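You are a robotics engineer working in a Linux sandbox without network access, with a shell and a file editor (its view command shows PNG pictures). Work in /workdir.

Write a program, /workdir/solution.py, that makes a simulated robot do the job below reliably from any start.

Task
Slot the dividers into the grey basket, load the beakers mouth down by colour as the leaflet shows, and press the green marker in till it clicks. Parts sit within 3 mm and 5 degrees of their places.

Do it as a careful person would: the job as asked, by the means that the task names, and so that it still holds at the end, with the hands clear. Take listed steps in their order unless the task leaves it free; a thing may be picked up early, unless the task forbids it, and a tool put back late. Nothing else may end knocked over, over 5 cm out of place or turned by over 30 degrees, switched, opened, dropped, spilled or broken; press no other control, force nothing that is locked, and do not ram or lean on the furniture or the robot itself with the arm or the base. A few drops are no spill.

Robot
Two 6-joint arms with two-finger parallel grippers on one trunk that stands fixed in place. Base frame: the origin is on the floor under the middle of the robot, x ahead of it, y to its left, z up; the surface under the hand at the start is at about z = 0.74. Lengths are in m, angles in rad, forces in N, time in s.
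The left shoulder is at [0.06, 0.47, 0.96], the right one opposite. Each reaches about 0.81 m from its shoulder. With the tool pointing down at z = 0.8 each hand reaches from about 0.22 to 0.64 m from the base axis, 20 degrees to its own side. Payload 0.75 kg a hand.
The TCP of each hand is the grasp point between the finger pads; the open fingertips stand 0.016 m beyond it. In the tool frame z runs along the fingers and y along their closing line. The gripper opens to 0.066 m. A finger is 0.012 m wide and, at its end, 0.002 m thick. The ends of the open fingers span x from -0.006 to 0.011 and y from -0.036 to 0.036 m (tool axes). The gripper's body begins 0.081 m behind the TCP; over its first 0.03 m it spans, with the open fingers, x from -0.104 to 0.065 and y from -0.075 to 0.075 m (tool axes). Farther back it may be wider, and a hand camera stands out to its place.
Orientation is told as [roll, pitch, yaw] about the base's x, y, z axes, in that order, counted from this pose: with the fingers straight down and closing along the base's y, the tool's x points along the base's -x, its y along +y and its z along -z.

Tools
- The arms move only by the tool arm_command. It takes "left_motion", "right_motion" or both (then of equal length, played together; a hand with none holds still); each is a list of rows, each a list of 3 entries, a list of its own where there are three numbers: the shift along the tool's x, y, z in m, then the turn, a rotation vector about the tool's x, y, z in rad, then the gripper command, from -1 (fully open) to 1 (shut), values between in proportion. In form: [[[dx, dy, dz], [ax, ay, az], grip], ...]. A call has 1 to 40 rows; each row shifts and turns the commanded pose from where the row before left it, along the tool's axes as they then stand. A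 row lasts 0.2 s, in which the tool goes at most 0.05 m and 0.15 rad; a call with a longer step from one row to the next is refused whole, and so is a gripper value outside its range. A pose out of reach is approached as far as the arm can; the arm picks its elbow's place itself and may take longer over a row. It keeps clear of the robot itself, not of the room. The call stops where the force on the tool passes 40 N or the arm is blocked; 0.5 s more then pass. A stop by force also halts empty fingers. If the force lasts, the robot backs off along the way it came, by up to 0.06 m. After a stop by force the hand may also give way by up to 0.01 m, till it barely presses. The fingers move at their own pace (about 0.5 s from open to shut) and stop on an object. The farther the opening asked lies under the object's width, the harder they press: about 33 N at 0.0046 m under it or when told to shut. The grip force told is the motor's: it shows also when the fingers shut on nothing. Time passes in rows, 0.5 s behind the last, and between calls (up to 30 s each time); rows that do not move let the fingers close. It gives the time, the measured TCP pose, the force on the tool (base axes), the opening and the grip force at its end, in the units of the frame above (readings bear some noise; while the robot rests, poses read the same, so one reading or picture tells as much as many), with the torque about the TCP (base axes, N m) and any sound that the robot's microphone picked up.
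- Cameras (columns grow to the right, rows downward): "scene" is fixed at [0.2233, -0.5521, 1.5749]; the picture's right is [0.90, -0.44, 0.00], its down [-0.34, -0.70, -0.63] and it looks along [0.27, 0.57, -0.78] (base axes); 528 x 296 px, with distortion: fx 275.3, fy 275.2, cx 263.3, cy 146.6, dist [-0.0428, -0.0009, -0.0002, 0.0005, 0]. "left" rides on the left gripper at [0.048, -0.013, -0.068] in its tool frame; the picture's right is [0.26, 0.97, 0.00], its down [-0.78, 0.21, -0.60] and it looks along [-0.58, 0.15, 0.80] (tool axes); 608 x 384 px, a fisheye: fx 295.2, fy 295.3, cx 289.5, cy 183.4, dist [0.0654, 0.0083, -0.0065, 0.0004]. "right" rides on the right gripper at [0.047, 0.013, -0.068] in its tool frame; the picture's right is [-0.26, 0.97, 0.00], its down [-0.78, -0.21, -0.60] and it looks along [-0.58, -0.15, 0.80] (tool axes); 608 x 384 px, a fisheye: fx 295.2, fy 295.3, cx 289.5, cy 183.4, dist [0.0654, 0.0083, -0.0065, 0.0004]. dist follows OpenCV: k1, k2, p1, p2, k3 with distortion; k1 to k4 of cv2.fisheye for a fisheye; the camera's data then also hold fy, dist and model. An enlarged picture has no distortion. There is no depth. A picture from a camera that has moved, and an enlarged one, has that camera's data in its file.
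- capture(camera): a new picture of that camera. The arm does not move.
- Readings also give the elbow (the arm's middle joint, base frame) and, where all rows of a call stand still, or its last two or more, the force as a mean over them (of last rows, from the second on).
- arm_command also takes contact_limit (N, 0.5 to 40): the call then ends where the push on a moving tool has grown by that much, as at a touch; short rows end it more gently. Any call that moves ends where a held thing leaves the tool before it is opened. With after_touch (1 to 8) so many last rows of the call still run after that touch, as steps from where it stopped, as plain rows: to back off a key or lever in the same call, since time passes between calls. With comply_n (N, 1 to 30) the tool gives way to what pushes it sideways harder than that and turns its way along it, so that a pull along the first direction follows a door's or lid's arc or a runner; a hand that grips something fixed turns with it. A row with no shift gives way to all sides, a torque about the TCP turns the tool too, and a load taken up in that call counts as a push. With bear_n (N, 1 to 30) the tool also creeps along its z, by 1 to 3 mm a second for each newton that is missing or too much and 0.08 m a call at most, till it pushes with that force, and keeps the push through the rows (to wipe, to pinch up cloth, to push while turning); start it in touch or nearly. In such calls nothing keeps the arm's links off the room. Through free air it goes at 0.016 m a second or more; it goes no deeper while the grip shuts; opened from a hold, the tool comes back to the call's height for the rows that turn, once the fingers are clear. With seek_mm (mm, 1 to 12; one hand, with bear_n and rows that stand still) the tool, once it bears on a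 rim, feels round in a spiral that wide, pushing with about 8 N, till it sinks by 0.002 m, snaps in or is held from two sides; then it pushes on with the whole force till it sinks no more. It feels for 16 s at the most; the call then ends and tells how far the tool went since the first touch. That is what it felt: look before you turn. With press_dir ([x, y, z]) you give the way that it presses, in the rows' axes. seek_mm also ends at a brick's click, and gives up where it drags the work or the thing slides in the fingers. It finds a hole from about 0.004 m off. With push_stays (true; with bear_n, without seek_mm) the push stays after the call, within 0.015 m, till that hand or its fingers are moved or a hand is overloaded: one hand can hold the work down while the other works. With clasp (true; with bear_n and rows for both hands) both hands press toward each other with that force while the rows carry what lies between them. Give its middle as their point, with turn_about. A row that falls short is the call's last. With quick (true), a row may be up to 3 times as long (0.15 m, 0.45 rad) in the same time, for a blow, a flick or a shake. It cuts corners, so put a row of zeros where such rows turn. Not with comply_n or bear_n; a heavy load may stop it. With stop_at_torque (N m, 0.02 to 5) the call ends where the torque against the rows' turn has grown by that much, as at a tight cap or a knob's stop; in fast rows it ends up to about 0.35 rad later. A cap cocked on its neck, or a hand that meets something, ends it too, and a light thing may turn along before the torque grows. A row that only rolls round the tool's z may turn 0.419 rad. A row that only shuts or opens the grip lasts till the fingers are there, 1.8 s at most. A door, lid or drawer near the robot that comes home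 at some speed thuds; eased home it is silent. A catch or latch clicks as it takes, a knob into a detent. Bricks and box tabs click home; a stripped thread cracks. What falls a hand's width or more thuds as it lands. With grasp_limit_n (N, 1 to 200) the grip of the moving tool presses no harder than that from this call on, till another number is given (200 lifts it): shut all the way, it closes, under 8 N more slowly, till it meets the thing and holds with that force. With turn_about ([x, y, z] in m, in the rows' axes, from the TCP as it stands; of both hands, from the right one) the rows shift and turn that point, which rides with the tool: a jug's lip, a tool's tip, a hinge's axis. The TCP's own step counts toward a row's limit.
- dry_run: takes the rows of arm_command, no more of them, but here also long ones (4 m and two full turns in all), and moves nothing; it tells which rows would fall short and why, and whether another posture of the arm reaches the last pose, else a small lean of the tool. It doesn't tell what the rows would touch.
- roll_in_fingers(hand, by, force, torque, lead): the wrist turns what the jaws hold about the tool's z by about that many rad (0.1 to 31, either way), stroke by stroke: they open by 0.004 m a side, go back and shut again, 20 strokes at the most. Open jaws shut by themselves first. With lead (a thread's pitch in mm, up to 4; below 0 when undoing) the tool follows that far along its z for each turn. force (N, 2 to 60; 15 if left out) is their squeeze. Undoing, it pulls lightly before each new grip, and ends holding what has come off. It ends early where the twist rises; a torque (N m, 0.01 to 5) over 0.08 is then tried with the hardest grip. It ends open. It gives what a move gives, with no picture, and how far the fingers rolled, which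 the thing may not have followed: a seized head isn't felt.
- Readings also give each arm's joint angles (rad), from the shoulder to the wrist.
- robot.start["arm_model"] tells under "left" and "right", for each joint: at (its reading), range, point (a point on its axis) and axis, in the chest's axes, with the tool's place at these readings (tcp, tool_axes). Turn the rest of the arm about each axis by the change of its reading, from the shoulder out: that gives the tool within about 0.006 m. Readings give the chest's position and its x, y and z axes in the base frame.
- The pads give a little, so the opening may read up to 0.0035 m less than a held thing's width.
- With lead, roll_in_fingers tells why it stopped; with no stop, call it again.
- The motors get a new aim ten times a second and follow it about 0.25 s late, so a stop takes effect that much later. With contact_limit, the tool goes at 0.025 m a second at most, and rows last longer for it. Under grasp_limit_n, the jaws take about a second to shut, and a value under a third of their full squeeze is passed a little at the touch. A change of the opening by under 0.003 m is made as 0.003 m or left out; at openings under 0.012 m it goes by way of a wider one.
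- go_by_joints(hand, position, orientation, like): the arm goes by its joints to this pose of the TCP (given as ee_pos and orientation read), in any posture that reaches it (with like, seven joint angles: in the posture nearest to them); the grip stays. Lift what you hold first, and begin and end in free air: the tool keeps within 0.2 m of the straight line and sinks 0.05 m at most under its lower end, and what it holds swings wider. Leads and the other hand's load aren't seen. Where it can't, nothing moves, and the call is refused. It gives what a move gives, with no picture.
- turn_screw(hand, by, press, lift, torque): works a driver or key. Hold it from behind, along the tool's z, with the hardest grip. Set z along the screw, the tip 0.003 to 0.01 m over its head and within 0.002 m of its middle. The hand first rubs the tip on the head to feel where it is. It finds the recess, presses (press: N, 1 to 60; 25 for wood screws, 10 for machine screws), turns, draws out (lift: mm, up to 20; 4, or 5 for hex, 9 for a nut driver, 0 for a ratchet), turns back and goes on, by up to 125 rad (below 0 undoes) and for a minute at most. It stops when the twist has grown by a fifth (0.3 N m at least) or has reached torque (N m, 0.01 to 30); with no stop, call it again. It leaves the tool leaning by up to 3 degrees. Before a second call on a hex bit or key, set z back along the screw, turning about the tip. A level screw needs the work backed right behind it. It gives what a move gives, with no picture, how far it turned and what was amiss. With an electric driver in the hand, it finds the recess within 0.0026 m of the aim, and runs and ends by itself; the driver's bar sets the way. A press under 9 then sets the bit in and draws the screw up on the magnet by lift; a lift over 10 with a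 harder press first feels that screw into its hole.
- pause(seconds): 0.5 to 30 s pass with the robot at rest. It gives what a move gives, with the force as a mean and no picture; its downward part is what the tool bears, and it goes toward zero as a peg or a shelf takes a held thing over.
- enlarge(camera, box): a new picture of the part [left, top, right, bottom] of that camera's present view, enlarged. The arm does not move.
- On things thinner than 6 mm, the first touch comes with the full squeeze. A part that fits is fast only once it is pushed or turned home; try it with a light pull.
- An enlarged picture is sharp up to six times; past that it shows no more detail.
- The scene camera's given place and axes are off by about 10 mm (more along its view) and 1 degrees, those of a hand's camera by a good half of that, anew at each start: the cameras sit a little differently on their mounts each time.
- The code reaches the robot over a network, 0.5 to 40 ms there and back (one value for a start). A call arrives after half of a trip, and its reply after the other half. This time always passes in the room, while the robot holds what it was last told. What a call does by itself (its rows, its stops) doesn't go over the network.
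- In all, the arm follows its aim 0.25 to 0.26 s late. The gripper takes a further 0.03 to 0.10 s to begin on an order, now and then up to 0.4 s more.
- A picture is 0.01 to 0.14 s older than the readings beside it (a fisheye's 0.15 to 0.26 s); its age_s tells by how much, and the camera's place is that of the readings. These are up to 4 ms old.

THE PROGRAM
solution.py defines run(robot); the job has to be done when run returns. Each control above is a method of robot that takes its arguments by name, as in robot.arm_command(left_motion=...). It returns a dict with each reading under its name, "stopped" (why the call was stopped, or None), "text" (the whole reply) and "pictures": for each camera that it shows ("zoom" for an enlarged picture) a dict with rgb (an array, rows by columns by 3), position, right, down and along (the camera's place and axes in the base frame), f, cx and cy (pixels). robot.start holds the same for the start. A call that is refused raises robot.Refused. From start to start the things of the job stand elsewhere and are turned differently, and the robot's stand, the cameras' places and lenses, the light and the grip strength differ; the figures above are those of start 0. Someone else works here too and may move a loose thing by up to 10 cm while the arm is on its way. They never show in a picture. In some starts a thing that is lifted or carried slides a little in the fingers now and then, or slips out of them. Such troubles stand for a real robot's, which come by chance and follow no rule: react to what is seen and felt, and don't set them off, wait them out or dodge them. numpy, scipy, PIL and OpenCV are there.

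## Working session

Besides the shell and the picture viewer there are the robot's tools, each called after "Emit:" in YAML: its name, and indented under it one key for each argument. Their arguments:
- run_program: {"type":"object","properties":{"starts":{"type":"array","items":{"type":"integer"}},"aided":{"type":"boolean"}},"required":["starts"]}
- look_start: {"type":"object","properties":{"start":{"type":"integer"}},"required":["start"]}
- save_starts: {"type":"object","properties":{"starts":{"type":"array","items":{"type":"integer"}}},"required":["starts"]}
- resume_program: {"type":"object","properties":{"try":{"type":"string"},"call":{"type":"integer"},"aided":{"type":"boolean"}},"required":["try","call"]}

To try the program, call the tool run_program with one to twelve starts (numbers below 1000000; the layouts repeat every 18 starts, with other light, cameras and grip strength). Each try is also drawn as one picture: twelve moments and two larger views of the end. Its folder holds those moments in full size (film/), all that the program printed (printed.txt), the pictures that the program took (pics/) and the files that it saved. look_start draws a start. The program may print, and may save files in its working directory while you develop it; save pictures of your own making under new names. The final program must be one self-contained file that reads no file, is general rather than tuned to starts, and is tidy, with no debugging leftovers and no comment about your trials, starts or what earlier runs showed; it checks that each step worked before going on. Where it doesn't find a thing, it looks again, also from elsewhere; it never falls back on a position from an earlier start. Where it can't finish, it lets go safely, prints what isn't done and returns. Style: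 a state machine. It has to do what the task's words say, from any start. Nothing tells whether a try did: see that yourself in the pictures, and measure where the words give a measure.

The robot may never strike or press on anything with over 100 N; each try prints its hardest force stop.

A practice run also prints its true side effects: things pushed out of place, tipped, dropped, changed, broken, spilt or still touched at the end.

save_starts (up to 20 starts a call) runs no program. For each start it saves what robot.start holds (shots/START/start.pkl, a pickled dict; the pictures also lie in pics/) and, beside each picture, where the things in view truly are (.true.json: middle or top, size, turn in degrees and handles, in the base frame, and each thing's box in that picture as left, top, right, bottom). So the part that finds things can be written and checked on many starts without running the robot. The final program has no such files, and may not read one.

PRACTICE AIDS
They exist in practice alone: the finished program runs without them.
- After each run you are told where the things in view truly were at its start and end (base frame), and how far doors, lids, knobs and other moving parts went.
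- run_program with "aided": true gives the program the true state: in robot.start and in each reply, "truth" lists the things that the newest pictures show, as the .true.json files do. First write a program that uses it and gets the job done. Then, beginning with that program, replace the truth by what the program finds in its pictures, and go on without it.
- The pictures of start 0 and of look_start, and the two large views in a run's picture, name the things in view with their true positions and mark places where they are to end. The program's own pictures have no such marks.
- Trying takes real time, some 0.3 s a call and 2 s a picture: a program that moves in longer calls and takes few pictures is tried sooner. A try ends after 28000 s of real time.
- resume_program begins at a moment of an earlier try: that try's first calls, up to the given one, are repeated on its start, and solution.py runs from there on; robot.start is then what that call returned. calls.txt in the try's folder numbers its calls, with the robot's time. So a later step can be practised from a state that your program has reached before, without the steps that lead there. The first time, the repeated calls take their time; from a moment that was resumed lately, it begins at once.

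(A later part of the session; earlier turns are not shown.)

```bash
cd /workdir && cat src/p4*
```

```text
# ----------------------------------------------------------------------------------------------
# Arms
# ----------------------------------------------------------------------------------------------

LINK = 0.303
WRIST_TO_TCP = 0.2
WRIST_REACH = 0.602
JOINT_STIFFNESS = np.array([43.0, 265.0, 227.0, 10.4, 37.0, 10.4])

# Middles of balls, 0.045 m in radius, that cover the hand.
HAND_BALLS = np.array([(0, 0, -0.015), (0, 0.04, -0.09), (0, -0.04, -0.09), (0.035, 0, -0.08), (-0.07, 0, -0.11), (0, 0, -0.15)])


class Trouble(Exception):
    """A step did not go as it should."""


class Chain:
    """The kinematics of one arm, from the robot's own model."""

    USED = [0, 1, 3, 4, 5, 6]

    def __init__(self, model, chest):
        self.at, self.limits = np.array(model['at'])[self.USED], np.array(model['range'])[self.USED]
        self.points = np.array(model['point'])[self.USED] + chest
        self.axes = unit(np.array(model['axis'])[self.USED])
        self.home = pose(Rotation.from_matrix(np.transpose(model['tool_axes'])).as_matrix(), chest + model['tcp'])
        self.shoulder = self.points[1]

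    def _walk(self, q):
        T, frames = np.eye(4), []
        for R, point in zip(rot(self.axes * (q - self.at)[:, None]), self.points):
            frames.append(T)
            T = T @ pose(R, point - R @ point)
        return T @ self.home, np.array(frames)

    def tool(self, q):
        return self._walk(q)[0]

    def within_limits(self, q):
        """The joint angles q, kept off their ends and with the elbow short of straight."""
        return np.clip(q, np.maximum(self.limits[:, 0] + 0.004, [-9, -9, 0.26, -9, -9, -9]), self.limits[:, 1] - 0.004)

    def jacobian(self, q):
        T, frames = self._walk(q)
        axes = np.einsum('kij,kj->ki', frames[:, :3, :3], self.axes)
        points = np.einsum('kij,kj->ki', frames[:, :3, :3], self.points) + frames[:, :3, 3]
        return T, np.hstack([np.cross(axes, T[:3, 3] - points), axes]).T

    def solve(self, goal, q):
        """The joint angles near q that come closest to a pose, and how far they miss it."""
        for _ in range(25):
            T, J = self.jacobian(q)
            error = np.r_[goal[:3, 3] - T[:3, 3], rotvec(goal @ inverse(T))]
            if np.abs(error).max() < 2e-6:
                break
            step = np.linalg.solve(J.T @ J + 1e-6 * np.eye(6), J.T @ error)
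            q = q + step / max(1, np.abs(step).max() / 0.25)
            q[2] = max(q[2], 0.24)
        return q, np.abs(error).max()

    def to_polar(self, T):
        """Bearing, radius and height of the wrist; then the tool's swing and spin against that bearing."""
        x, y, z = apply(T, [0, 0, -WRIST_TO_TCP]) - self.shoulder
        bearing = np.arctan2(y, x)
        local = rot(-bearing * UP) @ T[:3, :3] @ TOOL_DOWN
        axis = np.cross(UP, local[:, 2])
        swing = unit(axis) * np.arctan2(np.linalg.norm(axis), local[2, 2])
        return np.array([bearing, np.hypot(x, y), z, swing[0], swing[1], yaw_of(rot(-swing) @ local)])

    def from_polar(self, polar):
        bearing, radius, height, swing_x, swing_y, spin = polar
        R = rot(bearing * UP) @ rot([swing_x, swing_y, 0]) @ rot(spin * UP) @ TOOL_DOWN
        return pose(R, self.shoulder + radius * heading(bearing) + height * UP + WRIST_TO_TCP * R[:, 2])

    def _wrist(self, T):
        """Bearing, elevation and distance of the wrist from the shoulder, and how much farther it could go."""
        x, y, z = np.moveaxis(T[..., :3, 3] - WRIST_TO_TCP * T[..., :3, 2] - self.shoulder, -1, 0)
        elevation, distance = np.arctan2(z, np.hypot(x, y)), np.sqrt(x * x + y * y + z * z)
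        reach = np.minimum(WRIST_REACH, 2 * LINK * np.cos(np.maximum(0.21 - elevation, 0)))
        return np.arctan2(y, x), elevation, distance, reach - distance

    def spare(self, T):
        return self._wrist(T)[3]

    def _forearm(self, T):
        bearing, elevation, distance, _ = self._wrist(T)
        slope = (elevation - np.arccos(np.minimum(distance / (2 * LINK), 1)))[..., None]
        return heading(bearing) * np.cos(slope) + UP * np.sin(slope)

    def bulk(self, T):
        """Middles of balls that cover the hand and the forearm, at any array of poses."""
        forearm = apply_each(T, [-WRIST_TO_TCP * UP]) - np.linspace(0, LINK, 6)[:, None] * self._forearm(T)[..., None, :]
        return np.concatenate([apply_each(T, HAND_BALLS), forearm], -2)

    def posture(self, T):
        """The forearm's roll, the wrist's bend and the hand's spin at any array of poses."""
        forearm, axis = self._forearm(T), T[..., :3, 2]
        hinge = unit(np.cross(forearm, axis))
        roll = np.arccos(np.clip((hinge * heading(self._wrist(T)[0] + np.pi / 2)).sum(-1), -1, 1))
        spin = np.arctan2((hinge * T[..., :3, 0]).sum(-1), (hinge * T[..., :3, 1]).sum(-1))
        return roll, np.arccos(np.clip((forearm * axis).sum(-1), -1, 1)), spin

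    def slack(self, T):
        """How much farther than these poses the wrist could go; below zero they are out of reach."""
        bearing, elevation, distance, spare = self._wrist(T)
        roll, bend, spin = self.posture(T)
        easy = (roll < 1.3) & (bend > 0.4) & (bend < 2.05) & (np.abs(spin) < 2.85 - 0.35 * roll)
        off_trunk = np.linalg.norm(apply_each(T, [-WRIST_TO_TCP * UP])[..., 0, :2], axis=-1) > 0.21
        return np.where(easy & off_trunk & (np.abs(bearing) < 1.75) & (distance * np.cos(elevation) > 0.2), spare, -1.0)

    def lean_in(self, T, pivot, spare=0.002):
        """The pose T, leant towards the shoulder about a pivot just as far as the reach and the wrist's bend demand."""
        axis = unit(np.cross(pivot - self.shoulder, UP))
        for angle in np.arange(0, 0.6, 0.004):
            leant = about(pivot, pose(rot(angle * axis))) @ T
            if self.spare(leant) >= spare and self.posture(leant)[1] < 2.13:
                break
        return leant


class Friction:
    """Learns how far each joint stays behind its command: a sag, and a band against its way of moving."""

    BAND = np.radians([0.10, 0.85, 0.36, 0.15, 0.2, 0.2])
    SCATTER = np.radians([0.08, 0.12, 0.15, 0.13, 0.15, 0.14])

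    def __init__(self):
        self.state = np.column_stack([np.zeros(6), self.BAND])
        self.spread = np.array([np.diag([band, 0.25 * band]) ** 2 for band in self.BAND])

    def lag(self, way):
        return self.state[:, 0] + way * self.state[:, 1]

    def loosen(self, travel):
        self.spread[:, 0, 0] += (self.BAND * (0.04 + np.minimum(1.2 * travel, 0.7))) ** 2

    def learn(self, lag, way, sliding):
        surprise = lag - self.lag(way)
        for joint in np.flatnonzero((way != 0) & (sliding | (way * surprise > -self.SCATTER))):
            h, spread = np.array([1, way[joint]]), self.spread[joint]
            gain = spread @ h / (h @ spread @ h + self.SCATTER[joint] ** 2)
            change = surprise[joint] if sliding[joint] else surprise[joint] + way[joint] * self.SCATTER[joint]
            self.state[joint] += gain * change
            self.spread[joint] = spread - np.outer(gain, h @ spread)


class Arm:
    """Moves a hand to true poses, allowing for the joints' offsets and friction."""

    def __init__(self, robot, side, sounds):
        start = robot.start
        self.robot, self.side, self.sounds = robot, side, sounds
        self.chain = Chain(start['arm_model'][side], np.array(start['chest position']))
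        self.rest = tool_pose(self.chain.shoulder + [0.3, 0, 0.04], 0, 0)
        self.offsets, self.grip = np.zeros(6), -1.0
        self.load, self.hold, self.mishaps = None, None, []
        self._take(start)
        self.lens = View(start['pictures'][side])
        self.mount = self.finger_mount = self.told_mount = inverse(self.tool) @ self.lens.pose
        self.command = self.q.copy()
        self.friction = Friction()

    tool = property(lambda self: self.chain.tool(self.q + self.offsets))
    camera = property(lambda self: self.tool @ self.mount)
    gap = property(lambda self: self.reply[self.side + '_finger_gap'])
    holds = property(lambda self: self.load is not None and self.gap > max(0.0012, self.load.width - 0.008))

    def _take(self, reply):
        self.reply = reply
        R = Rotation.from_euler('xyz', reply[self.side + '_orientation']).as_matrix() @ TOOL_DOWN
        rough = np.array(reply[self.side + '_joint angles'])[Chain.USED]
        self.q = self.chain.solve(pose(R, reply[self.side + '_ee_pos']), rough)[0]
        if reply.get('heard'):
            self.sounds += reply['heard'].split(', ')
        if self.load:
            self.load.T = self.tool @ self.hold

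    def _check_load(self):
        if self.load and not self.holds:
            raise Trouble(f'the {self.load.name} has left the {self.side} hand')

    def _send(self, rows, **options):
        self._take(self.robot.arm_command(**{self.side + '_motion': rows}, **options))
        note('lag', self.side, self.q, self.command, self.reply[self.side + '_ft_force'], self.reply[self.side + '_wrist_torque'])
        stopped = bool(self.reply['stopped']) or 'short by' in self.reply['text']
        if stopped:
            self.command = self.q + self.friction.lag(0)
            self.friction.loosen(1)
        self._check_load()
        return not stopped

    def _joint_path(self, path):
        q, angles = self.q + self.offsets, []
        for T in path:
            q, miss = self.chain.solve(T, q)
            angles.append(self.chain.within_limits(q - self.offsets))
            if miss > 0.003 or np.abs(angles[-1] + self.offsets - q).max() > 0.03:
                raise Trouble(f'a pose is out of the {self.side} arm\'s reach')
        return angles

    def follow(self, path, free=True, rest=1, **options):
        """Leads the tool through true poses, one a row, and tells whether it got through them all.

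        Free moves, which touch nothing, also teach the arm how far its joints lag.
        """
        angles = self._joint_path(path)
        rows, last = [], self.chain.tool(self.command)
        way, farthest, turning = np.zeros(6), self.q, self.q
        for q in angles:
            moving = (np.abs(q - farthest) > 7e-4) | ((q - farthest) * way > 0)
            turning = np.where(moving & (np.sign(q - farthest) != way), farthest, turning)
            way, farthest = np.where(moving, np.sign(q - farthest), way), np.where(moving, q, farthest)
            self.command = self.chain.within_limits(q + self.friction.lag(way))
            T = self.chain.tool(self.command)
            rows += self._rows(inverse(last) @ T)
            last = T
        rows += self._rows(np.eye(4)) * rest
        self.friction.loosen(np.abs(angles[-1] - self.q)[:3].max())
        for first in range(0, len(rows), 40):
            if not self._send(rows[first:first + 40], **options):
                return False
        if free:
            self.friction.learn(self.command - self.q, way, (self.q - turning) * way > 0.0015)
        return True

    def _rows(self, step):
        way, turn = step[:3, 3], rotvec(step)
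        count = int(max(np.linalg.norm(way) / 0.049, np.linalg.norm(turn) / 0.148)) + 1
        return [[(rot(-turn * i / count) @ way / count).tolist(), (turn / count).tolist(), float(self.grip)]
                for i in range(count)]

    def _go(self, path, **options):
        if not self.follow(path, **options):
            raise Trouble(f'the {self.side} arm was stopped on its way')

    def line(self, goal, step=0.012, **options):
        """Goes straight to a pose."""
        start = self.tool
        way, angles = goal[:3, 3] - start[:3, 3], rotvec(goal @ inverse(start))
        count = int(max(np.linalg.norm(way) / step, np.linalg.norm(angles) / (5 * step))) + 1
        self._go([between(start, goal, k / count) for k in range(1, count + 1)], **options)

    def hoist(self, T, height, step=0.012, **options):
        """Goes straight up or down to some height above the pose T, leaning only where the reach demands it."""
        now = self.tool[2, 3] - T[2, 3]
        self._go([self.above(T, h) for h in np.linspace(now, height, int(abs(height - now) / step) + 2)[1:]], **options)

    def shrug(self):
        """Lifts the hand by the shoulder joint alone, which works from any posture."""
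        self.follow([self.chain.tool(self.q + self.offsets - [0, angle, 0, 0, 0, 0]) for angle in np.arange(1, 9) * 0.03])

    def arc(self, goal, step=0.04):
        """A path to a pose that leads round the shoulder without dipping, and starts and ends gently."""
        start = self.tool
        a, b = self.chain.to_polar(start), self.chain.to_polar(goal)
        change, length = b - a, np.linalg.norm(goal[:3, 3] - start[:3, 3])
        angle = max(np.linalg.norm(change[3:5]), abs(change[5] + change[0]), abs(change[5]))
        count, path = int(max(length / step, angle / (3.2 * step))) + 2, []
        for s in 0.5 - 0.5 * np.cos(np.arange(1, count) / count * np.pi):
            polar = a + s * change
            polar[2] += max(0, start[2, 3] + s * (goal[2, 3] - start[2, 3]) - self.chain.from_polar(polar)[2, 3])
            polar[1] = min(polar[1], np.sqrt(WRIST_REACH ** 2 - polar[2] ** 2))
            path.append(self.chain.from_polar(polar))
        return np.array(path + [goal])

    def swing(self, goal):
        self._go(self.arc(goal))

    def above(self, T, height):
        """The pose T, raised by some height and leant in if it would be out of reach there."""
        raised = shift(0, 0, height) @ T
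        return self.chain.lean_in(raised, raised[:3, 3] - 0.05 * UP)

    def miss(self, goal, point=PINCH):
        """How far the tool is from a pose: the shift of a point in its frame and the turn, in the base's axes."""
        return np.r_[apply(goal, point) - apply(self.tool, point), rotvec(goal @ inverse(self.tool))]

    def _jacobian(self, point):
        tool, J = self.chain.jacobian(self.q + self.offsets)
        J[:3] += np.cross(J[3:].T, tool[:3, :3] @ point).T
        return J

    def settle(self, goal, points=(PINCH,), level=0.0008, height=0.002, tries=7):
        """Corrects the tool's pose in free air, sparing the joints, until some points in its frame are at their goals."""
        weight = np.array([0.0002, 0.0002, 0.0008, 0.008, 0.008, 0.005] * len(points)) ** -2
        for attempt in range(tries + 1):
            errors = np.array([self.miss(goal, point) for point in points])
            worst = max(np.hypot(*errors.T[:2]).max() / level, np.abs(errors[:, 2]).max() / height,
                        np.linalg.norm(errors[0, 3:]) / 0.02)
            there = worst < 1 + max(0, attempt - 3) / 5
            if there or attempt == tries:
                say('  settle', attempt, errors[:, :3].ravel() * 1e3)
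                return there
            J = np.vstack([self._jacobian(point) for point in points])
            change = np.linalg.solve(J.T @ (J * weight[:, None]) + np.eye(6) / 0.015 ** 2, J.T @ (weight * errors.ravel()))
            self.follow([self.chain.tool(self.chain.within_limits(self.q + change) + self.offsets)])

    def lower(self, goal, point=PINCH, step=0.007, most=0.008, steer=0.0):
        """Sinks straight to a pose in short steps, pressing lightly at most; each step takes back a share steer of the drift."""
        extra, aside = 0.0, np.zeros(2)
        for _ in range(40):
            miss = self.miss(goal, point)
            wanted, aside = max(-miss[2] - step, 0), np.clip(aside + steer * miss[:2], -0.003, 0.003)
            if miss[2] > -0.001 or extra > most or not self.follow([shift(*aside, wanted - extra) @ goal], free=False):
                break
            extra = max(extra + np.clip(0.6 * (-self.miss(goal, point)[2] - wanted), -0.002, 0.003), -0.002)

    def push(self, goal, force, point=PINCH):
        """Bears straight down with a force at the pose goal, by leading each joint as far as it will yield."""
        strain = self._jacobian(point)[2] * -force / JOINT_STIFFNESS
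        self._lead(self._joint_path([goal])[0] + strain + self.friction.lag(np.tanh(strain / Friction.BAND)), 4)

    def relax(self, share=1.0):
        """Takes a share of the strain out of the joints, so that the hand does not jump when it lets go."""
        self._lead(self.command + share * (self.q + self.friction.lag(0) - self.command), 2)

    def _lead(self, angles, rows):
        target = self.chain.within_limits(angles)
        poses = [self.chain.tool(self.command + s * (target - self.command)) for s in np.linspace(0, 1, rows + 1)]
        self.command = target
        self._send(sum((self._rows(inverse(a) @ b) for a, b in zip(poses, poses[1:])), []) + self._rows(np.eye(4)))

    def wait(self, seconds=0.5):
        self._take(self.robot.pause(seconds=seconds))

    def set_gap(self, gap, squeeze=200):
        self.grip, self.load = float(np.clip(1 - 2 * gap / OPEN_GAP, -1, 1)), None
        self._send(self._rows(np.eye(4)), grasp_limit_n=squeeze)

    def bear(self, part, T):
        """Notes that the fingers hold a part, which is at the pose T now."""
        self.load, self.hold, part.T = part, inverse(self.tool) @ T, T

    def frame(self, points):
        """The box of this hand's picture that holds some points, or None if enlarging would not pay."""
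        uv, size = self.lens.project(apply(inverse(self.camera), points)), self.lens.size
        low, high = np.clip(uv.min(0) - 12, 0, size), np.clip(uv.max(0) + 12, 0, size)
        half = np.minimum(np.maximum((high - low) / 2, max(52, 0.3 * np.max(high - low))), size / 2)
        middle = np.clip((low + high) / 2, half, size - half)
        return np.int32(np.r_[middle - half, middle + half]).tolist() if half.max() < 190 else None

    def look(self, points=None):
        """A picture from this hand's camera with the fingers masked, enlarged round some points if any are given."""
        self.wait()
        self._check_load()
        box = None if points is None else self.frame(points)
        if box is None:
            view = View(self.robot.capture(camera=self.side)['pictures'][self.side])
        else:
            view = View(self.robot.enlarge(camera=self.side, box=box)['pictures']['zoom'])
        view.arm, view.q, view.pose = self, self.q, self.camera
        block_fingers(view, self.mount, self.gap)
        return view


class Calibration:
    """Finds the joints' offsets and the cameras' mounts from the hands' views of the basket.

    The unknowns are twelve for each arm and the basket's (x, y, yaw).
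    """

    ARM_SIGMA = np.r_[np.radians([1.2, 0.5, 0.6, 2.5, 1.2, 1.5]), [0.0004] * 3, [0.006] * 3]
    FIT_SIGMA = np.r_[[0.0002] * 3, [0.0012] * 3]

    def __init__(self, arms, basket):
        self.arms, self.sightings = list(arms), []
        self.x = np.r_[np.zeros(24), basket[0, 3], basket[1, 3], yaw_of(basket)]
        self._solve()

    basket = property(lambda self: flat_pose(*self.x[24:]))

    def _columns(self, arm):
        return np.r_[12 * self.arms.index(arm) + np.arange(12), 24, 25, 26]

    def _error(self, arm, q, T):
        """How a sighting differs from the basket's expected pose, and the slope of that."""
        x, basket = self.x[self._columns(arm)], self.basket
        tool, J = arm.chain.jacobian(q + x[:6])
        error = pose_vector(inverse(tool @ small_pose(x[6:12]) @ arm.finger_mount @ T) @ basket)
        twists = np.hstack([J, np.kron(np.eye(2), tool[:3, :3])])
        twists[:3] += np.cross(twists[3:].T, basket[:3, 3] - tool[:3, 3]).T
        return error, np.kron(np.eye(2), basket[:3, :3].T) @ np.hstack([-twists, np.eye(6)[:, [0, 1, 5]]])

    def _expected_spread(self, view):
        J, columns = self._error(view.arm, view.q, inverse(view.pose) @ self.basket)[1], self._columns(view.arm)
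        return J @ self.covariance[np.ix_(columns, columns)] @ J.T

    def _fit_spread(self, fit):
        return 9 * np.linalg.inv(fit.information + np.eye(6)) + np.diag(self.FIT_SIGMA ** 2)

    def doubt(self, view):
        """How far the basket may lie from where a view should show it: shift and turn."""
        sigma = np.sqrt(np.diag(self._expected_spread(view)))
        return np.clip(2.5 * sigma[:3].max(), 0.003, 0.03), max(2 * sigma[3:].max(), 0.01)

    def surprise(self, view, fit):
        """How many standard deviations a fit lies from the basket's expected pose."""
        error = self._error(view.arm, view.q, fit.T)[0]
        return np.sqrt(error @ np.linalg.solve(self._fit_spread(fit) + self._expected_spread(view), error))

    def add(self, view, fit):
        self.sightings.append((view.arm, view.q, fit.T, np.linalg.inv(self._fit_spread(fit))))
        self._solve()

    def _solve(self):
        prior = np.r_[self.ARM_SIGMA, self.ARM_SIGMA, 0.05, 0.05, 0.3] ** -2
        for _ in range(3):
            H, pull = np.diag(prior), np.r_[-prior[:24] * self.x[:24], 0, 0, 0]
            for arm, q, T, weight in self.sightings:
                (error, J), columns = self._error(arm, q, T), self._columns(arm)
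                weight = weight / (1 + error @ weight @ error / 60)
                H[np.ix_(columns, columns)] += J.T @ weight @ J
                pull[columns] -= J.T @ weight @ error
            self.covariance = np.linalg.inv(H)
            self.x = self.x + self.covariance @ pull
        for arm, x in zip(self.arms, self.x[:24].reshape(2, 12)):
            arm.offsets, arm.mount = x[:6], small_pose(x[6:]) @ arm.finger_mount
```

```bash
cd /workdir && cat src/p3*
```

```text
# ----------------------------------------------------------------------------------------------
# The parts
# ----------------------------------------------------------------------------------------------

def boxes_hide(boxes, points, eye):
    """Which points have one of the boxes between them and the eye."""
    hidden = np.zeros(len(points), bool)
    way = eye - points + 1e-12
    for low, high in boxes:
        a, b = (low + 3e-4 - points) / way, (high - 3e-4 - points) / way
        near, far = np.minimum(a, b).max(1), np.maximum(a, b).min(1)
        hidden |= (near < far) & (far > 0) & (near < 1)
    return hidden


def box_distance(box, points):
    return np.max(np.maximum(box[0] - points, points - box[1]), -1)


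class Part:
    """A thing on the table: its pose T in the base frame, its looks and the room that it takes."""

    faint, enough, spacing, colour = 0.025, 0.2, 0, None
    unfinished = fixed = toppled = False
    settings = 0
    least_match, least_count, overreach = 0.6, 60, 0.003

    def __init__(self, name, T):
        self.name, self.T = name, T

    place = property(lambda self: self.T[:3, 3])

    @classmethod
    def good(cls, fit, lenience=0.0):
        return fit.match > cls.least_match - lenience and fit.count >= cls.least_count

    def corners(self, margin=0.0):
        """Corners of a box round the part, in the base frame."""
        boxes = np.array(self.boxes)
        return apply(self.T, box_corners([boxes[:, 0].min(0) - margin, boxes[:, 1].max(0) + margin]))

    def image(self, view):
        return view.grey

    def hides(self, points, eye):
        return boxes_hide(self.boxes, points, eye)

    def clearance(self, points):
        """How far points of the base frame stay from the part."""
        local = apply(inverse(self.T), points)
        return np.min([box_distance(box, local) for box in self.boxes], 0)

    def visible(self, view, T, others, edges=None):
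        """The edges that a view shows if the part's pose in the camera's frame is T."""
        eye = inverse(T)[:3, 3]
        edges = self.edges(eye) if edges is None else edges
        edges = edges[((unit(eye - edges.point) * edges.face).sum(1) > 0.08) | ~edges.face.any(1)]
        edges = edges[view.usable(view.project(apply(T, edges.point)))]
        if self.spacing:
            placed = edges.moved(T)
            length = np.linalg.norm(view.project(placed.point + self.spacing * placed.along) - view.project(placed.point), axis=1)
            edges = edges[(edges.point @ [711.3, 1013.7, 1309.1]) % 1 < length / 2.5]
        for other in others:
            if other is not self:
                into = inverse(other.T) @ view.pose
                edges = edges[~self.lost_to(other, edges.moved(into @ T), into[:3, 3])]
        return edges

    def lost_to(self, other, edges, eye):
        """Which edges, given in another part's frame, that part hides, or lies behind in the same colour."""
        lost = other.hides(edges.point, eye)
        if self.colour and other.colour == self.colour:
            lost |= other.hides(edges.point, edges.point + 3 * (edges.point - eye))
        return lost

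    def probe(self, view, others, points):
        """The pixels of those of some points on the part that a view shows."""
        points = apply(self.T, points)
        for other in others:
            if other is not self:
                points = points[~other.hides(apply(inverse(other.T), points), (inverse(other.T) @ view.pose)[:3, 3])]
        uv = view.pixels_of(points)
        return uv[view.usable(uv)]

    def scale(self, view, T):
        """Pixels a metre at the part."""
        return view.focal[0] / np.linalg.norm(apply(T, self.middle))

    def refine(self, view, T, others, sigma, doubt=0.002):
        """Fits the part near the pose T in the camera's frame."""
        least = max(1.2, view.focal[0] / 500)
        spans = np.geomspace(np.clip(doubt * self.scale(view, T), 2 * least, 25), least, 5)
        return fit_edges(view, lambda T: self.visible(view, T, others), T, sigma, spans, self.image(view),
                         self.faint, self.enough)

    def search(self, view, T, others, moves, step, count=1):
        """The best of the poses T @ move, which lie about a step apart."""
        edges = self.visible(view, T, others)
        if len(edges) < 8:
            return [T]
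        blur = np.clip(0.6 * step * self.scale(view, T), 1, 8)
        scores = search_edges(view, edges[::1 + len(edges) // 400], T, moves, blur, self.image(view), self.enough)
        return [T @ move for move in best_apart(moves, scores, count, 4 * step)]

    def locate(self, view, others, reach, swing=0.0, lean=0.004, lift=0.0007):
        """Fits the part as it stands, within some reach and turn of its pose. Gives its pose and the fit."""
        T, step = inverse(view.pose) @ self.T, max(0.0012, reach / 10)
        moves = level_moves(reach, step, swing, step / 0.1)
        fits = [self.refine(view, start, others, [0.003, 0.003, lift, lean, 0.004, 0.02], 1.5 * step)
                for start in [T] + self.search(view, T, others, moves, step, 2)]
        fit = max(fits, key=lambda fit: fit.match + 0.02 * (fit is fits[0]))
        return view.pose @ fit.T, fit

    def locate_held(self, view, others, across):
        """Fits the part as it may have slid and turned between the pads; across is the doubt along their closing line."""
        T, ticks, to_pinch = inverse(view.pose) @ self.T, np.arange(-7, 8), np.eye(6)
        to_pinch[:3, 3:] = np.cross(np.eye(3), self.pinch).T
        prior = to_pinch.T @ sureness(0.005, across, 0.005, 0.008, 0.08, 0.003) @ to_pinch
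        fits = [self.refine(view, T, others, prior, 0.0025)]
        for step, tip_step in ((0.0018, self.tip_step), (0.003, 2.5 * self.tip_step)):
            moves = np.array([shift(step * x, 0, step * z) @ about(self.pinch, pose(rot([0, tip_step * tip, 0])))
                              for x, z, tip in itertools.product(ticks, ticks, ticks)])
            starts = self.search(view, T, others, moves, step, 2)
            fits += [self.refine(view, start, others, prior, 1.4 * step) for start in starts]
            fit = max(fits, key=lambda fit: fit.match + 0.03 * (fit is fits[0]))
            if fit.match > self.least_match + 0.1:
                break
        return view.pose @ fit.T, fit

    def share(self, view, T, others, edges=None):
        """How many edges a view could show of the part at the pose T, and the share that it does show."""
        edges = self.visible(view, T, others, edges)
        if not len(edges):
            return 0, 0.0
        uv, normal, signed = edge_frames(view, edges, T)
        near = max(1, view.focal[0] / 400)
        offset, strength = find_steps(self.image(view), uv, normal, signed, 2 * near, self.enough)
        return len(edges), np.mean((np.abs(offset) < near) & (strength > 1.5 * self.faint))


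class Basket(Part):
    """The body's edges leave out the boss, so that they fit from both ends."""

    middle, width, opening, squeeze = RIM / 2 * UP, WALL, 0.024, 200
    least_match, least_count, marked = 0.66, 100, False
    rim = box_corners([[*-BASKET_HALF, RIM], [*BASKET_HALF, RIM]])[::2]

    def __init__(self, T):
        super().__init__('basket', T)
        self.body, self.boss, self.boxes = Edges(), Edges(), [BOSS]
        for i, j in itertools.product(range(-6, 7), repeat=2):
            self.body.rectangle([*(GRID_PITCH * [i, j]), FLOOR], [GRID_HOLE[0] / 2, 0, 0], [0, GRID_HOLE[1] / 2, 0],
                                1, UP, 1, 0.2)
        for axis, sign in itertools.product((0, 1), (-1, 1)):
            self._add_wall(axis, sign * np.eye(3)[axis], np.eye(3)[1 - axis])
        self.boss.arc(SOCKET_RADIUS, 0, np.arange(16) * np.pi / 8, 1)
        self.boss = self.boss.moved(shift(SOCKET))
        (x, y0, _), (_, y1, _) = BOSS
        for a, b in (((x, y0 + 0.003), (x, y1 - 0.003)), ((-x, y0 + 0.003), (-x, y1 - 0.003)),
                     ((x + 0.003, y0), (-x - 0.003, y0))):
            self.boss.line([*a, RIM], [*b, RIM], 0.003)

    def _add_wall(self, axis, out, along):
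        outer, half, pitch = BASKET_HALF[axis], BASKET_HALF[1 - axis], CELL_PITCH[1 - axis]
        inner, top = outer - WALL, RIM * UP
        for a, b in ((-half, -0.016), (0.016, half)) if axis else ((-half, half),):
            self.body.line(out * outer + along * a + top, out * outer + along * b + top, 0.005)
        self.body.line(out * inner - along * (half - WALL) + top, out * inner + along * (half - WALL) + top, 0.005)
        for cell, k in itertools.product((-1, 1) if axis else (-1, 0, 1), (-1, 0, 1)):
            for depth, face in ((inner, -out), (outer, out)):
                self.body.rectangle(out * depth + along * (cell * pitch + k * 0.014) + 0.0273 * UP,
                                    along * 0.004, 0.0133 * UP, 0.009, face, weight=0.6)
        for groove, k in itertools.product((-0.5, 0.5), (-0.0077, -0.0027, 0.0027, 0.0077)):
            foot = out * (inner - 0.005) + along * (groove * pitch + k)
            self.body.line(foot + 0.01 * UP, foot + 0.045 * UP, 0.009, -out, weight=0.6)
        corners = np.array([out * inner - along * half, out * outer + along * half + top])
        self.boxes.append(np.array([corners.min(0), corners.max(0)]))

    def edges(self, eye):
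        return self.body[~self.hides(self.body.point, eye)]

    def fit(self, view, T, others, doubt=0.003, tilt=0.01):
        """Fits the basket near the pose T in the camera's frame, which may be off by doubt and tilt."""
        def shape(T):
            edges = self.visible(view, T, others)
            return edges[view.colours.vivid[tuple(np.int32(view.project(apply(T, edges.point)) + 0.5).T[::-1])] < 0.5]

        def outline(T):
            edges = shape(T)
            return edges[edges.weight >= 1]

        edges = outline(T) if doubt > 0.012 else shape(T)
        if len(edges) < 30:
            return Fit(T)
        scale, step = self.scale(view, T), max(0.0015, doubt / 8)
        moves = level_moves(doubt, step, min(4 * doubt, 0.1), step / 0.11)
        scores = search_edges(view, edges[::1 + len(edges) // 400], T, moves, max(1.0, 0.6 * step * scale))
        sigma = [doubt + 0.002] * 3 + [tilt, tilt, tilt + 2 * doubt]
        fits = []
        for move in best_apart(moves, scores, 1 if doubt < 0.005 else 3, 0.006):
            start = T @ move
            if tilt > 0.02:
                start = fit_edges(view, outline, start, sigma, np.array([7, 5, 3, 2]) * 0.001 * scale, enough=0.4).T
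            fits.append(fit_edges(view, shape, start, sigma, (max(2.5, 0.0025 * scale), 2.5, 1.5, 1.2)))
        best = best_fit(fits)
        if doubt > 0.007 and best.match > 0.4:
            for step in ((1, 0), (-1, 0), (0, 1), (0, -1)):
                fits.append(fit_edges(view, shape, best.T @ shift(*(GRID_PITCH * step), 0), sigma, (2.5, 1.5, 1.2)))
        return best_fit(fits)

    def fit_by_grid(self, view, T):
        """Fits the empty basket from a very rough pose: locks on to the floor's grid outwards from one spot, and
        then finds by the walls which of its holes is which.
        """
        on_floor = np.abs(self.body.point[:, 2] - FLOOR) < 0.001
        edges = self.visible(view, T, [], self.body[on_floor & ~self.hides(self.body.point, inverse(T)[:3, 3])])
        if len(edges) < 100:
            return Fit(T)
        spot = edges.point.mean(0)
        radii = np.linalg.norm(edges.point - spot, axis=1)
        moves = np.array([about(spot, move) for move in level_moves(0.0075, 0.0015, 0.25, 0.05)])
        T = T @ moves[search_edges(view, edges[radii < 0.035], T, moves, 1.0).argmax()]
        for radius in (0.035, 0.05, 0.07, 0.1):
            T = fit_edges(view, lambda T: edges[radii < radius], T, [0.01] * 3 + [0.05] * 3, (2.5, 2)).T
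        moves = np.array([shift(*(GRID_PITCH * step), 0) for step in itertools.product(range(-4, 5), repeat=2)])
        walls = self.visible(view, T, [])
        scores = search_edges(view, walls[walls.point[:, 2] > FLOOR + 0.001], T, moves, 1.5)
        fits = [fit_edges(view, lambda T: self.visible(view, T, []), T @ move, [0.005] * 3 + [0.03] * 3, (3, 2.5, 1.5, 1.2))
                for move in best_apart(moves, scores, 3, 0.001)]
        return best_fit(fits)

    def boss_evidence(self, view, T, others):
        """Above zero if the boss is at the end where the pose T has it, below zero if at the other."""
        seen = [self.share(view, T @ way, others, self.boss) for way in (np.eye(4), HALF_TURN)]
        here, there = ((share - 0.45) * count / len(self.boss) for count, share in seen)
        return here - there

    @staticmethod
    def candidates(view):
        """Rough poses of patches that have the basket's size and colour."""
        colours = view.colours
        like = np.clip(np.minimum((-colours.level - 0.12) / 0.15, colours.cold / 0.06), 0, 1)
        like = np.where(colours.vivid > 0.5, 0.5, like * (colours.level > -1.5))
        plan = Plan(view, TABLE + RIM / 2, (0.15, -0.40), (0.85, 0.55))

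        def square(x, y):
            size = np.maximum(np.abs(x), np.abs(y))
            return (size < 0.115) - 1.5 * ((size > 0.125) & (size < 0.15))

        spots = plan.match(plan.of(np.float32(like - 0.4)), square, 0.21, np.arange(18) * np.pi / 36, 2, 0.06, 0.1)
        return [flat_pose(x, y, yaw + quarter) for x, y, yaw in spots for quarter in (0, np.pi / 2)]


class Stand(Part):
    """The wooden board whose clips hold the dividers along its x."""

    middle, faint, enough = np.zeros(3), 0.012, 0.05

    def __init__(self, T):
        super().__init__('stand', T)
        self.boxes = [np.array([[*-STAND_HALF, 0], [*STAND_HALF, STAND_FLOOR]])]

    def image(self, view):
        return np.maximum(view.colours.excess['yellow'], 0)

    def edges(self, eye):
        edges = Edges()
        edges.rectangle([0, 0, 0], [STAND_HALF[0], 0, 0], [0, STAND_HALF[1], 0], 0.004, (0, 0, 0), -1)
        edges.rows[:, 2] = STAND_FLOOR * (((eye - edges.point) * edges.bright).sum(1) > 0)
        return edges

    def lost_to(self, other, edges, eye):
        """The outline is also lost where the board shows as a mere sliver."""
        return other.hides(edges.point, eye) | other.hides(edges.point + 0.006 * edges.bright, eye)

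    def stock(self, view):
        """The dividers that the clips seem to hold, going by their colour."""
        slots, found = [self.T @ shift(0, k * STAND_PITCH, STAND_FLOOR) for k in (-1.5, -0.5, 0.5, 1.5)], []
        for T in sorted(slots, key=lambda T: np.linalg.norm(T[:3, 3] - view.pose[:3, 3])):
            for divider in (Divider(colour, T) for colour in DIVIDER_LENGTH):
                seen, share = divider.coloured(view, found)
                if seen > 0.3 and share > 0.75:
                    found.append(divider)
        return found

    @classmethod
    def find(cls, view):
        """The stand that fits a view best together with its dividers, and the share of its edges that match."""
        best, highest = (None, 0.0), 12
        for rough, quarter in itertools.product(cls.candidates(view), (0, np.pi / 2)):
            stand = cls(rough @ turn(quarter))
            for start in stand.search(view, inverse(view.pose) @ stand.T, [], level_moves(0.03, 0.003, 0.09, 0.03), 0.003, 3):
                stand = cls(levelled(view.pose @ start))
                stand.T = levelled(stand.locate(view, [], 0.002)[0])
                stand.T = levelled(stand.locate(view, stand.stock(view), 0.008, 0.02)[0])
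                stock = stand.stock(view)
                T, fit = stand.locate(view, stock, 0.002)
                merit = fit.match * np.sqrt(fit.count) * (2 + sum(divider.colour == 'black' for divider in stock))
                if merit > highest:
                    best, highest = (cls(levelled(T)), fit.match), merit
        return best

    @staticmethod
    def candidates(view):
        """Rough poses of patches that have the board's size and colour."""
        yellow = view.colours.strength['yellow']
        plan = Plan(view, TABLE + STAND_FLOOR, (0.15, -0.10), (0.95, 0.85))

        def board(x, y):
            beyond = np.maximum(np.abs(x) - STAND_HALF[0], np.abs(y) - STAND_HALF[1])
            return (beyond < 0) - 2.0 * ((beyond > 0.003) & (beyond < 0.025))

        wood = plan.of(np.float32((yellow > 0.2) & (yellow < 0.7))) + 0.2 * ~plan.seen
        return [flat_pose(*found) for found in plan.match(wood, board, 0.17, np.arange(45) * np.pi / 45, 2, 0.05, 0.15)]


class Divider(Part):
    """A plate with nine windows and two slots, which open upwards in a black one and downwards in a white one."""

    middle, spacing = DIVIDER_HEIGHT / 2 * UP, 0.0015
    pinch, width, opening, squeeze, tip_step = 0.035 * UP, DIVIDER_THICKNESS, 0.026, 200, 0.02
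    turns, tilts = np.array([0, np.pi]), np.arange(-8, 15) * 0.05
    least_match, play = 0.42, (0.012, 0.04)

    def __init__(self, colour, T):
        super().__init__(colour + ' divider', T)
        self.colour, self.half = colour, DIVIDER_LENGTH[colour] / 2
        pitch, height, thick = DIVIDER_PITCH[colour], DIVIDER_HEIGHT, DIVIDER_THICKNESS / 2
        self.boxes = [np.array([[-self.half, -thick, 0], [self.half, thick, height]])]
        self.feet = np.array([[-self.half, 0, 0], [self.half, 0, 0]])
        self.windows = np.array([cell * pitch + k * 0.016 for cell in (-1, 0, 1) for k in (-1, 0, 1)])
        self.sides = Edges()
        for x in self.windows:
            self.sides.rectangle([x, 0, 0.022], [0.0045, 0, 0], 0.01 * UP, self.spacing, (0, 0, 0), -1, 0.6)
        slotted, plain, out = (height, 0, UP) if colour == 'black' else (0, height, -UP)
        self.sides.line([0.003 - self.half, 0, plain], [self.half - 0.003, 0, plain], self.spacing, bright=-out)
        self.sides.line([0.006 - pitch / 2, 0, slotted], [pitch / 2 - 0.006, 0, slotted], self.spacing, bright=out)
        for sign in (-1, 1):
            way = np.array([sign, 0, 0])
            self.sides.line(way * (pitch / 2 + 0.006) + slotted * UP, way * (self.half - 0.003) + slotted * UP, self.spacing,
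                            bright=out)
            self.sides.line(way * self.half + 0.003 * UP, way * self.half + (height - 0.003) * UP, self.spacing, bright=way)
            for wall in (-1, 1):
                foot = way * (pitch / 2 + wall * 0.0027) + slotted * UP
                self.sides.line(foot - 0.006 * out, foot - 0.021 * out, self.spacing, bright=-wall * way, weight=0.6)

    def image(self, view):
        return view.grey if self.colour == 'black' else np.ascontiguousarray(view.log_rgb[..., 2])

    def coloured(self, view, others):
        """How much of the plate's upper band a view could show, and the share of that which has its colour."""
        band = np.linspace([0.004 - self.half, 0, 0.040], [self.half - 0.004, 0, 0.040], 100)
        uv = self.probe(view, others, band)
        level, yellow = lookup(view.colours.level, uv), lookup(view.colours.strength['yellow'], uv)
        right = level < -0.75 if self.colour == 'black' else (level > -0.6) & (yellow < 0.22)
        return len(uv) / len(band), right.mean() if len(uv) else 0.0

    def edges(self, eye):
        """Outlines, which lie on the far face where a rim looks at the eye, and the creases before those."""
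        sides = self.sides
        near = np.array([0, np.sign(eye[1]) * DIVIDER_THICKNESS / 2, 0])
        sight = eye - sides.point
        facing = (sight * sides.bright).sum(1)
        depth = DIVIDER_THICKNESS * np.abs(sight) / (abs(eye[1]) + 1e-6)
        outer = (np.abs(sides.point[:, 0]) > self.half - 1e-4) | (np.abs(sides.point[:, 2] - 0.022) > 0.0219)
        through = outer | ((depth[:, 0] < 0.0045) & (depth[:, 2] < 0.008))
        wide = np.abs(facing) / np.linalg.norm(sight, axis=1) ** 2 > 2
        outline, crease = Edges(), Edges()
        outline.add(sides.point + np.where(facing > 0, -1, 1)[:, None] * near, sides.along,
                    sides.bright * (through & (self.colour == 'black'))[:, None], sides.weight)
        crease.add(sides.point + near, sides.along, weight=sides.weight / 2)
        return outline[through | (facing <= 0)] + crease[(facing > 0) & wide]


class Round(Part):
    """A solid of revolution, told from its background by its colour.

    Of its profile, pairs of radius and height, every second piece is a plain cone.
    """

    faint, enough, tip_step, creases_within = 0.013, 0.1, 0.04, 0.0
    turns, tilts = np.arange(32) * np.pi / 16, np.arange(19) * 0.05
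    least_match, least_count, play = 0.65, 30, (0.0, 0.004)

    def __init__(self, name, colour, T, profile):
        super().__init__(name, T)
        self.colour, self.profile = colour, np.array(profile)
        self.height = self.profile[-1, 1]
        self.middle = self.height / 2 * UP
        self.boxes = [np.array([[-1, -1, 0], [1, 1, 0]]) * self.radius(0) + np.outer([0, self.height], UP)]
        self.width = 2 * self.radius(self.pinch[2])

    def radius(self, z):
        return np.interp(z, self.profile[:, 1], self.profile[:, 0])

    def image(self, view):
        return np.maximum(view.colours.excess[self.colour], -0.02)

    def edges(self, eye):
        """The outline, where a piece of the surface that faces the eye meets one that does not; from near, also creases."""
        bearing, spread = np.arctan2(eye[1], eye[0]), np.hypot(eye[0], eye[1]) + 1e-9
        corners = np.vstack([[0, 0], self.profile, [0, self.height]])
        normals = unit(np.diff(corners, axis=0))[:, ::-1] * [1, -1]
        bias = (normals * ([0, eye[2]] - corners[:-1])).sum(1)
        angles = (np.arange(96) + 0.5) * np.pi / 48
        facing = (np.outer(normals[:, 0] * spread, np.cos(angles)) + bias[:, None]) / np.linalg.norm(eye)
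        edges = Edges()
        for k, (radius, z) in enumerate(self.profile):
            edges.arc(radius, z, bearing + angles[facing[k] * facing[k + 1] < 0], -1)
            if np.linalg.norm(eye) < self.creases_within:
                edges.arc(radius, z, bearing + angles[facing[k:k + 2].min(0) > 0.15], 0, 0.3)
        for k in range(1, len(self.profile), 2):
            cosine = -bias[k] / (normals[k, 0] * spread)
            for out in heading(bearing + np.arccos(cosine) * np.array([1, -1])) if abs(cosine) < 1 else ():
                edges.line(*(radius * out + z * UP for radius, z in corners[k:k + 2]), corners[1, 0] / 12, bright=-out)
        return edges

    def coloured(self, view, others):
        """How much of the part's top (or middle, if it lies) a view could show, and the share of that which has its colour."""
        ring = self.radius(self.height) * heading(np.arange(12) * np.pi / 6)
        top = np.vstack([0.3 * ring, 0.7 * ring]) + (self.middle if self.toppled else self.height * UP)
        uv = self.probe(view, others, top)
        return len(uv) / len(top), lookup(np.float32(view.colours.mask(self.colour)), uv).mean() if len(uv) else 0.0

    def hides(self, points, eye):
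        way = eye - points
        nearest = -(points[:, :2] * way[:, :2]).sum(1) / ((way[:, :2] ** 2).sum(1) + 1e-12)
        ends = (np.array([[0], [self.height]]) - points[:, 2]) / (way[:, 2] + 1e-12)
        first, last = np.maximum(ends.min(0), 0), np.minimum(ends.max(0), 1)
        closest = points + way * np.clip(nearest, first, last)[:, None]
        return (first < last) & (np.hypot(*closest.T[:2]) < self.radius(closest[:, 2]) + 0.002)

    def clearance(self, points):
        x, y, z = np.moveaxis(apply(inverse(self.T), points), -1, 0)
        return np.maximum(np.hypot(x, y) - self.radius(z), np.maximum(z - self.height, -z))

    def candidates(self, view, floor, count):
        """Rough poses at which the part could stand on a floor, going by colour alone."""
        own = np.float32(view.colours.mask(self.colour))
        covered = np.maximum(own, 0.8 * np.float32(view.colours.vivid > 0.6))
        score = 1.0
        for z, image in ((self.height, own), (self.height / 2, covered), (0, covered)):
            plan = Plan(view, floor + z, step=self.radius(self.height) / 7)
            size = 2 * round(0.9 * self.radius(z) / plan.step) + 1
            disc = np.float32(cv2.getStructuringElement(cv2.MORPH_ELLIPSE, (size, size)))
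            unseen = np.float32(~plan.seen) * (0.5 if z == self.height else 0.7)
            score = score * cv2.filter2D(plan.of(image) + unseen, -1, disc / disc.sum())
        score *= cv2.blur(plan.of(own), (4 * size,) * 2) < 0.55 * cv2.blur(np.float32(plan.seen), (4 * size,) * 2)
        return [flat_pose(x, y, 0, floor) for x, y in plan.peaks(score, count, 1.2 * self.radius(self.height), 0.45)]


class Beaker(Round):
    """A beaker stands mouth down, unless it has fallen."""

    pinch, squeeze, feet, overreach = 0.072 * UP, 20, np.zeros((1, 3)), 0.012
    rings = np.vstack([radius * heading(np.arange(12) * np.pi / 6) + z * UP for radius, z in BEAKER_PROFILE[:4]])
    on_its_side = shift(0.0262 * UP) @ pose(rot([0, -1.622, 0])) @ shift(-0.044 * UP)

    def __init__(self, colour, T):
        super().__init__(colour + ' beaker', colour, T, BEAKER_PROFILE)

    toppled = property(lambda self: lean_of(self.T) > 0.12)
    opening = property(lambda self: OPEN_GAP if self.toppled else 0.062)

    def stray_patch(self, view, others):
        """The pixels of the largest patch of the beaker's colour that none of the others accounts for, or None."""
        mask = np.uint8(view.colours.mask(self.colour) & (view.blocked == 0))
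        for other in others:
            if other.name == self.name:
                mask[cv2.dilate(view.outline(apply(inverse(view.pose) @ other.T, self.rings)), np.ones((7, 7))) > 0] = 0
        count, labels = cv2.connectedComponents(cv2.morphologyEx(mask, cv2.MORPH_OPEN, np.ones((5, 5))))
        best, largest = None, self.width ** 2 / 3
        for label in range(1, count):
            uv = np.argwhere(labels == label)[:, ::-1]
            spot = view.ground(uv.mean(0), TABLE + RIM / 2)
            area = len(uv) * (np.linalg.norm(spot - view.pose[:3, 3]) / view.focal[0]) ** 2
            if view.overlooks(spot) and area > largest:
                best, largest = uv, area
        return best

    def misfits(self, view, patch, poses, others):
        """At each of some poses, the share of a patch that the beaker misses plus that of the beaker which lacks colour."""
        into, eye = np.linalg.inv(poses), view.pose[:3, 3]
        behind = apply_each(into, apply(view.pose, view.rays(patch[::1 + len(patch) // 80])))
        covered = self.hides(behind.reshape(-1, 3), np.repeat(apply_each(into, [eye])[:, 0], behind.shape[1], 0))
        points = apply_each(poses, self.rings * [0.93, 0.93, 0.96] + 0.002 * UP).reshape(-1, 3)
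        uv = view.pixels_of(points)
        bare = view.usable(uv) & (lookup(np.float32(view.colours.mask(self.colour)), uv) < 0.5)
        for other in others:
            bare[bare] = ~other.hides(apply(inverse(other.T), points[bare]), apply(inverse(other.T), eye))
        return (~covered).reshape(len(poses), -1).mean(1) + bare.reshape(len(poses), -1).mean(1)

    def locate_fallen(self, sights, others):
        """Fits the beaker, however it lies, to patches in several views. Gives its pose and the share of edges matched."""
        rays = [unit(view.rays(patch).mean(0)) @ view.pose[:3, :3].T for view, patch in sights]
        across = np.eye(3) - np.einsum('ki,kj->kij', rays, rays)
        centre = np.linalg.solve(across.sum(0), sum(A @ view.pose[:3, 3] for A, (view, _) in zip(across, sights)))
        near = [other for other in others if other.clearance(centre) < 0.15]
        random, poses = np.random.default_rng(0), shift(centre - self.middle)[None]
        for way, angle in ((0.008, 2), (0.007, 0.3), (0.004, 0.15), (0.002, 0.08), (0.001, 0.04)):
            steps = random.normal(size=(1500, 6)) * [way, way, way, angle, angle, 0]
            poses = np.resize(poses, (len(steps), 4, 4)) @ about(self.middle, small_pose(steps))
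            poses = poses[np.argsort(sum(self.misfits(view, patch, poses, near) for view, patch in sights))[:40]]
        say('  misfit', [self.misfits(view, patch, poses[:1], near)[0] for view, patch in sights])
        results = []
        for T in poses[0], poses[0] @ about(self.middle, pose(rot([np.pi, 0, 0]))):
            fits = []
            for doubt, (view, _) in itertools.product((0.005, 0.002), sights):
                prior = sureness(0.008, 0.008, 0.008, 0.15, 0.15, 0.01) + sum(fit.information for fit in fits[-2:]) / 9
                fits.append(self.refine(view, inverse(view.pose) @ T, others, prior, doubt))
                T = view.pose @ fits[-1].T
            results.append((T, np.mean([fit.match for fit in fits[-len(sights):]])))
        say('  fallen', [(round(match, 2), round(lean_of(T), 2)) for T, match in results])
        return max(results, key=lambda result: result[1])


class Marker(Round):
    pinch, opening, squeeze, tilts = 0.0105 * UP, 0.028, 200, np.arange(-13, 16) * 0.05
    feet, unfinished, creases_within, least_match = np.array([-PIN_LENGTH * UP]), True, 0.15, 0.6

    def __init__(self, T):
        super().__init__('green marker', 'green', T, CAP_PROFILE)
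```

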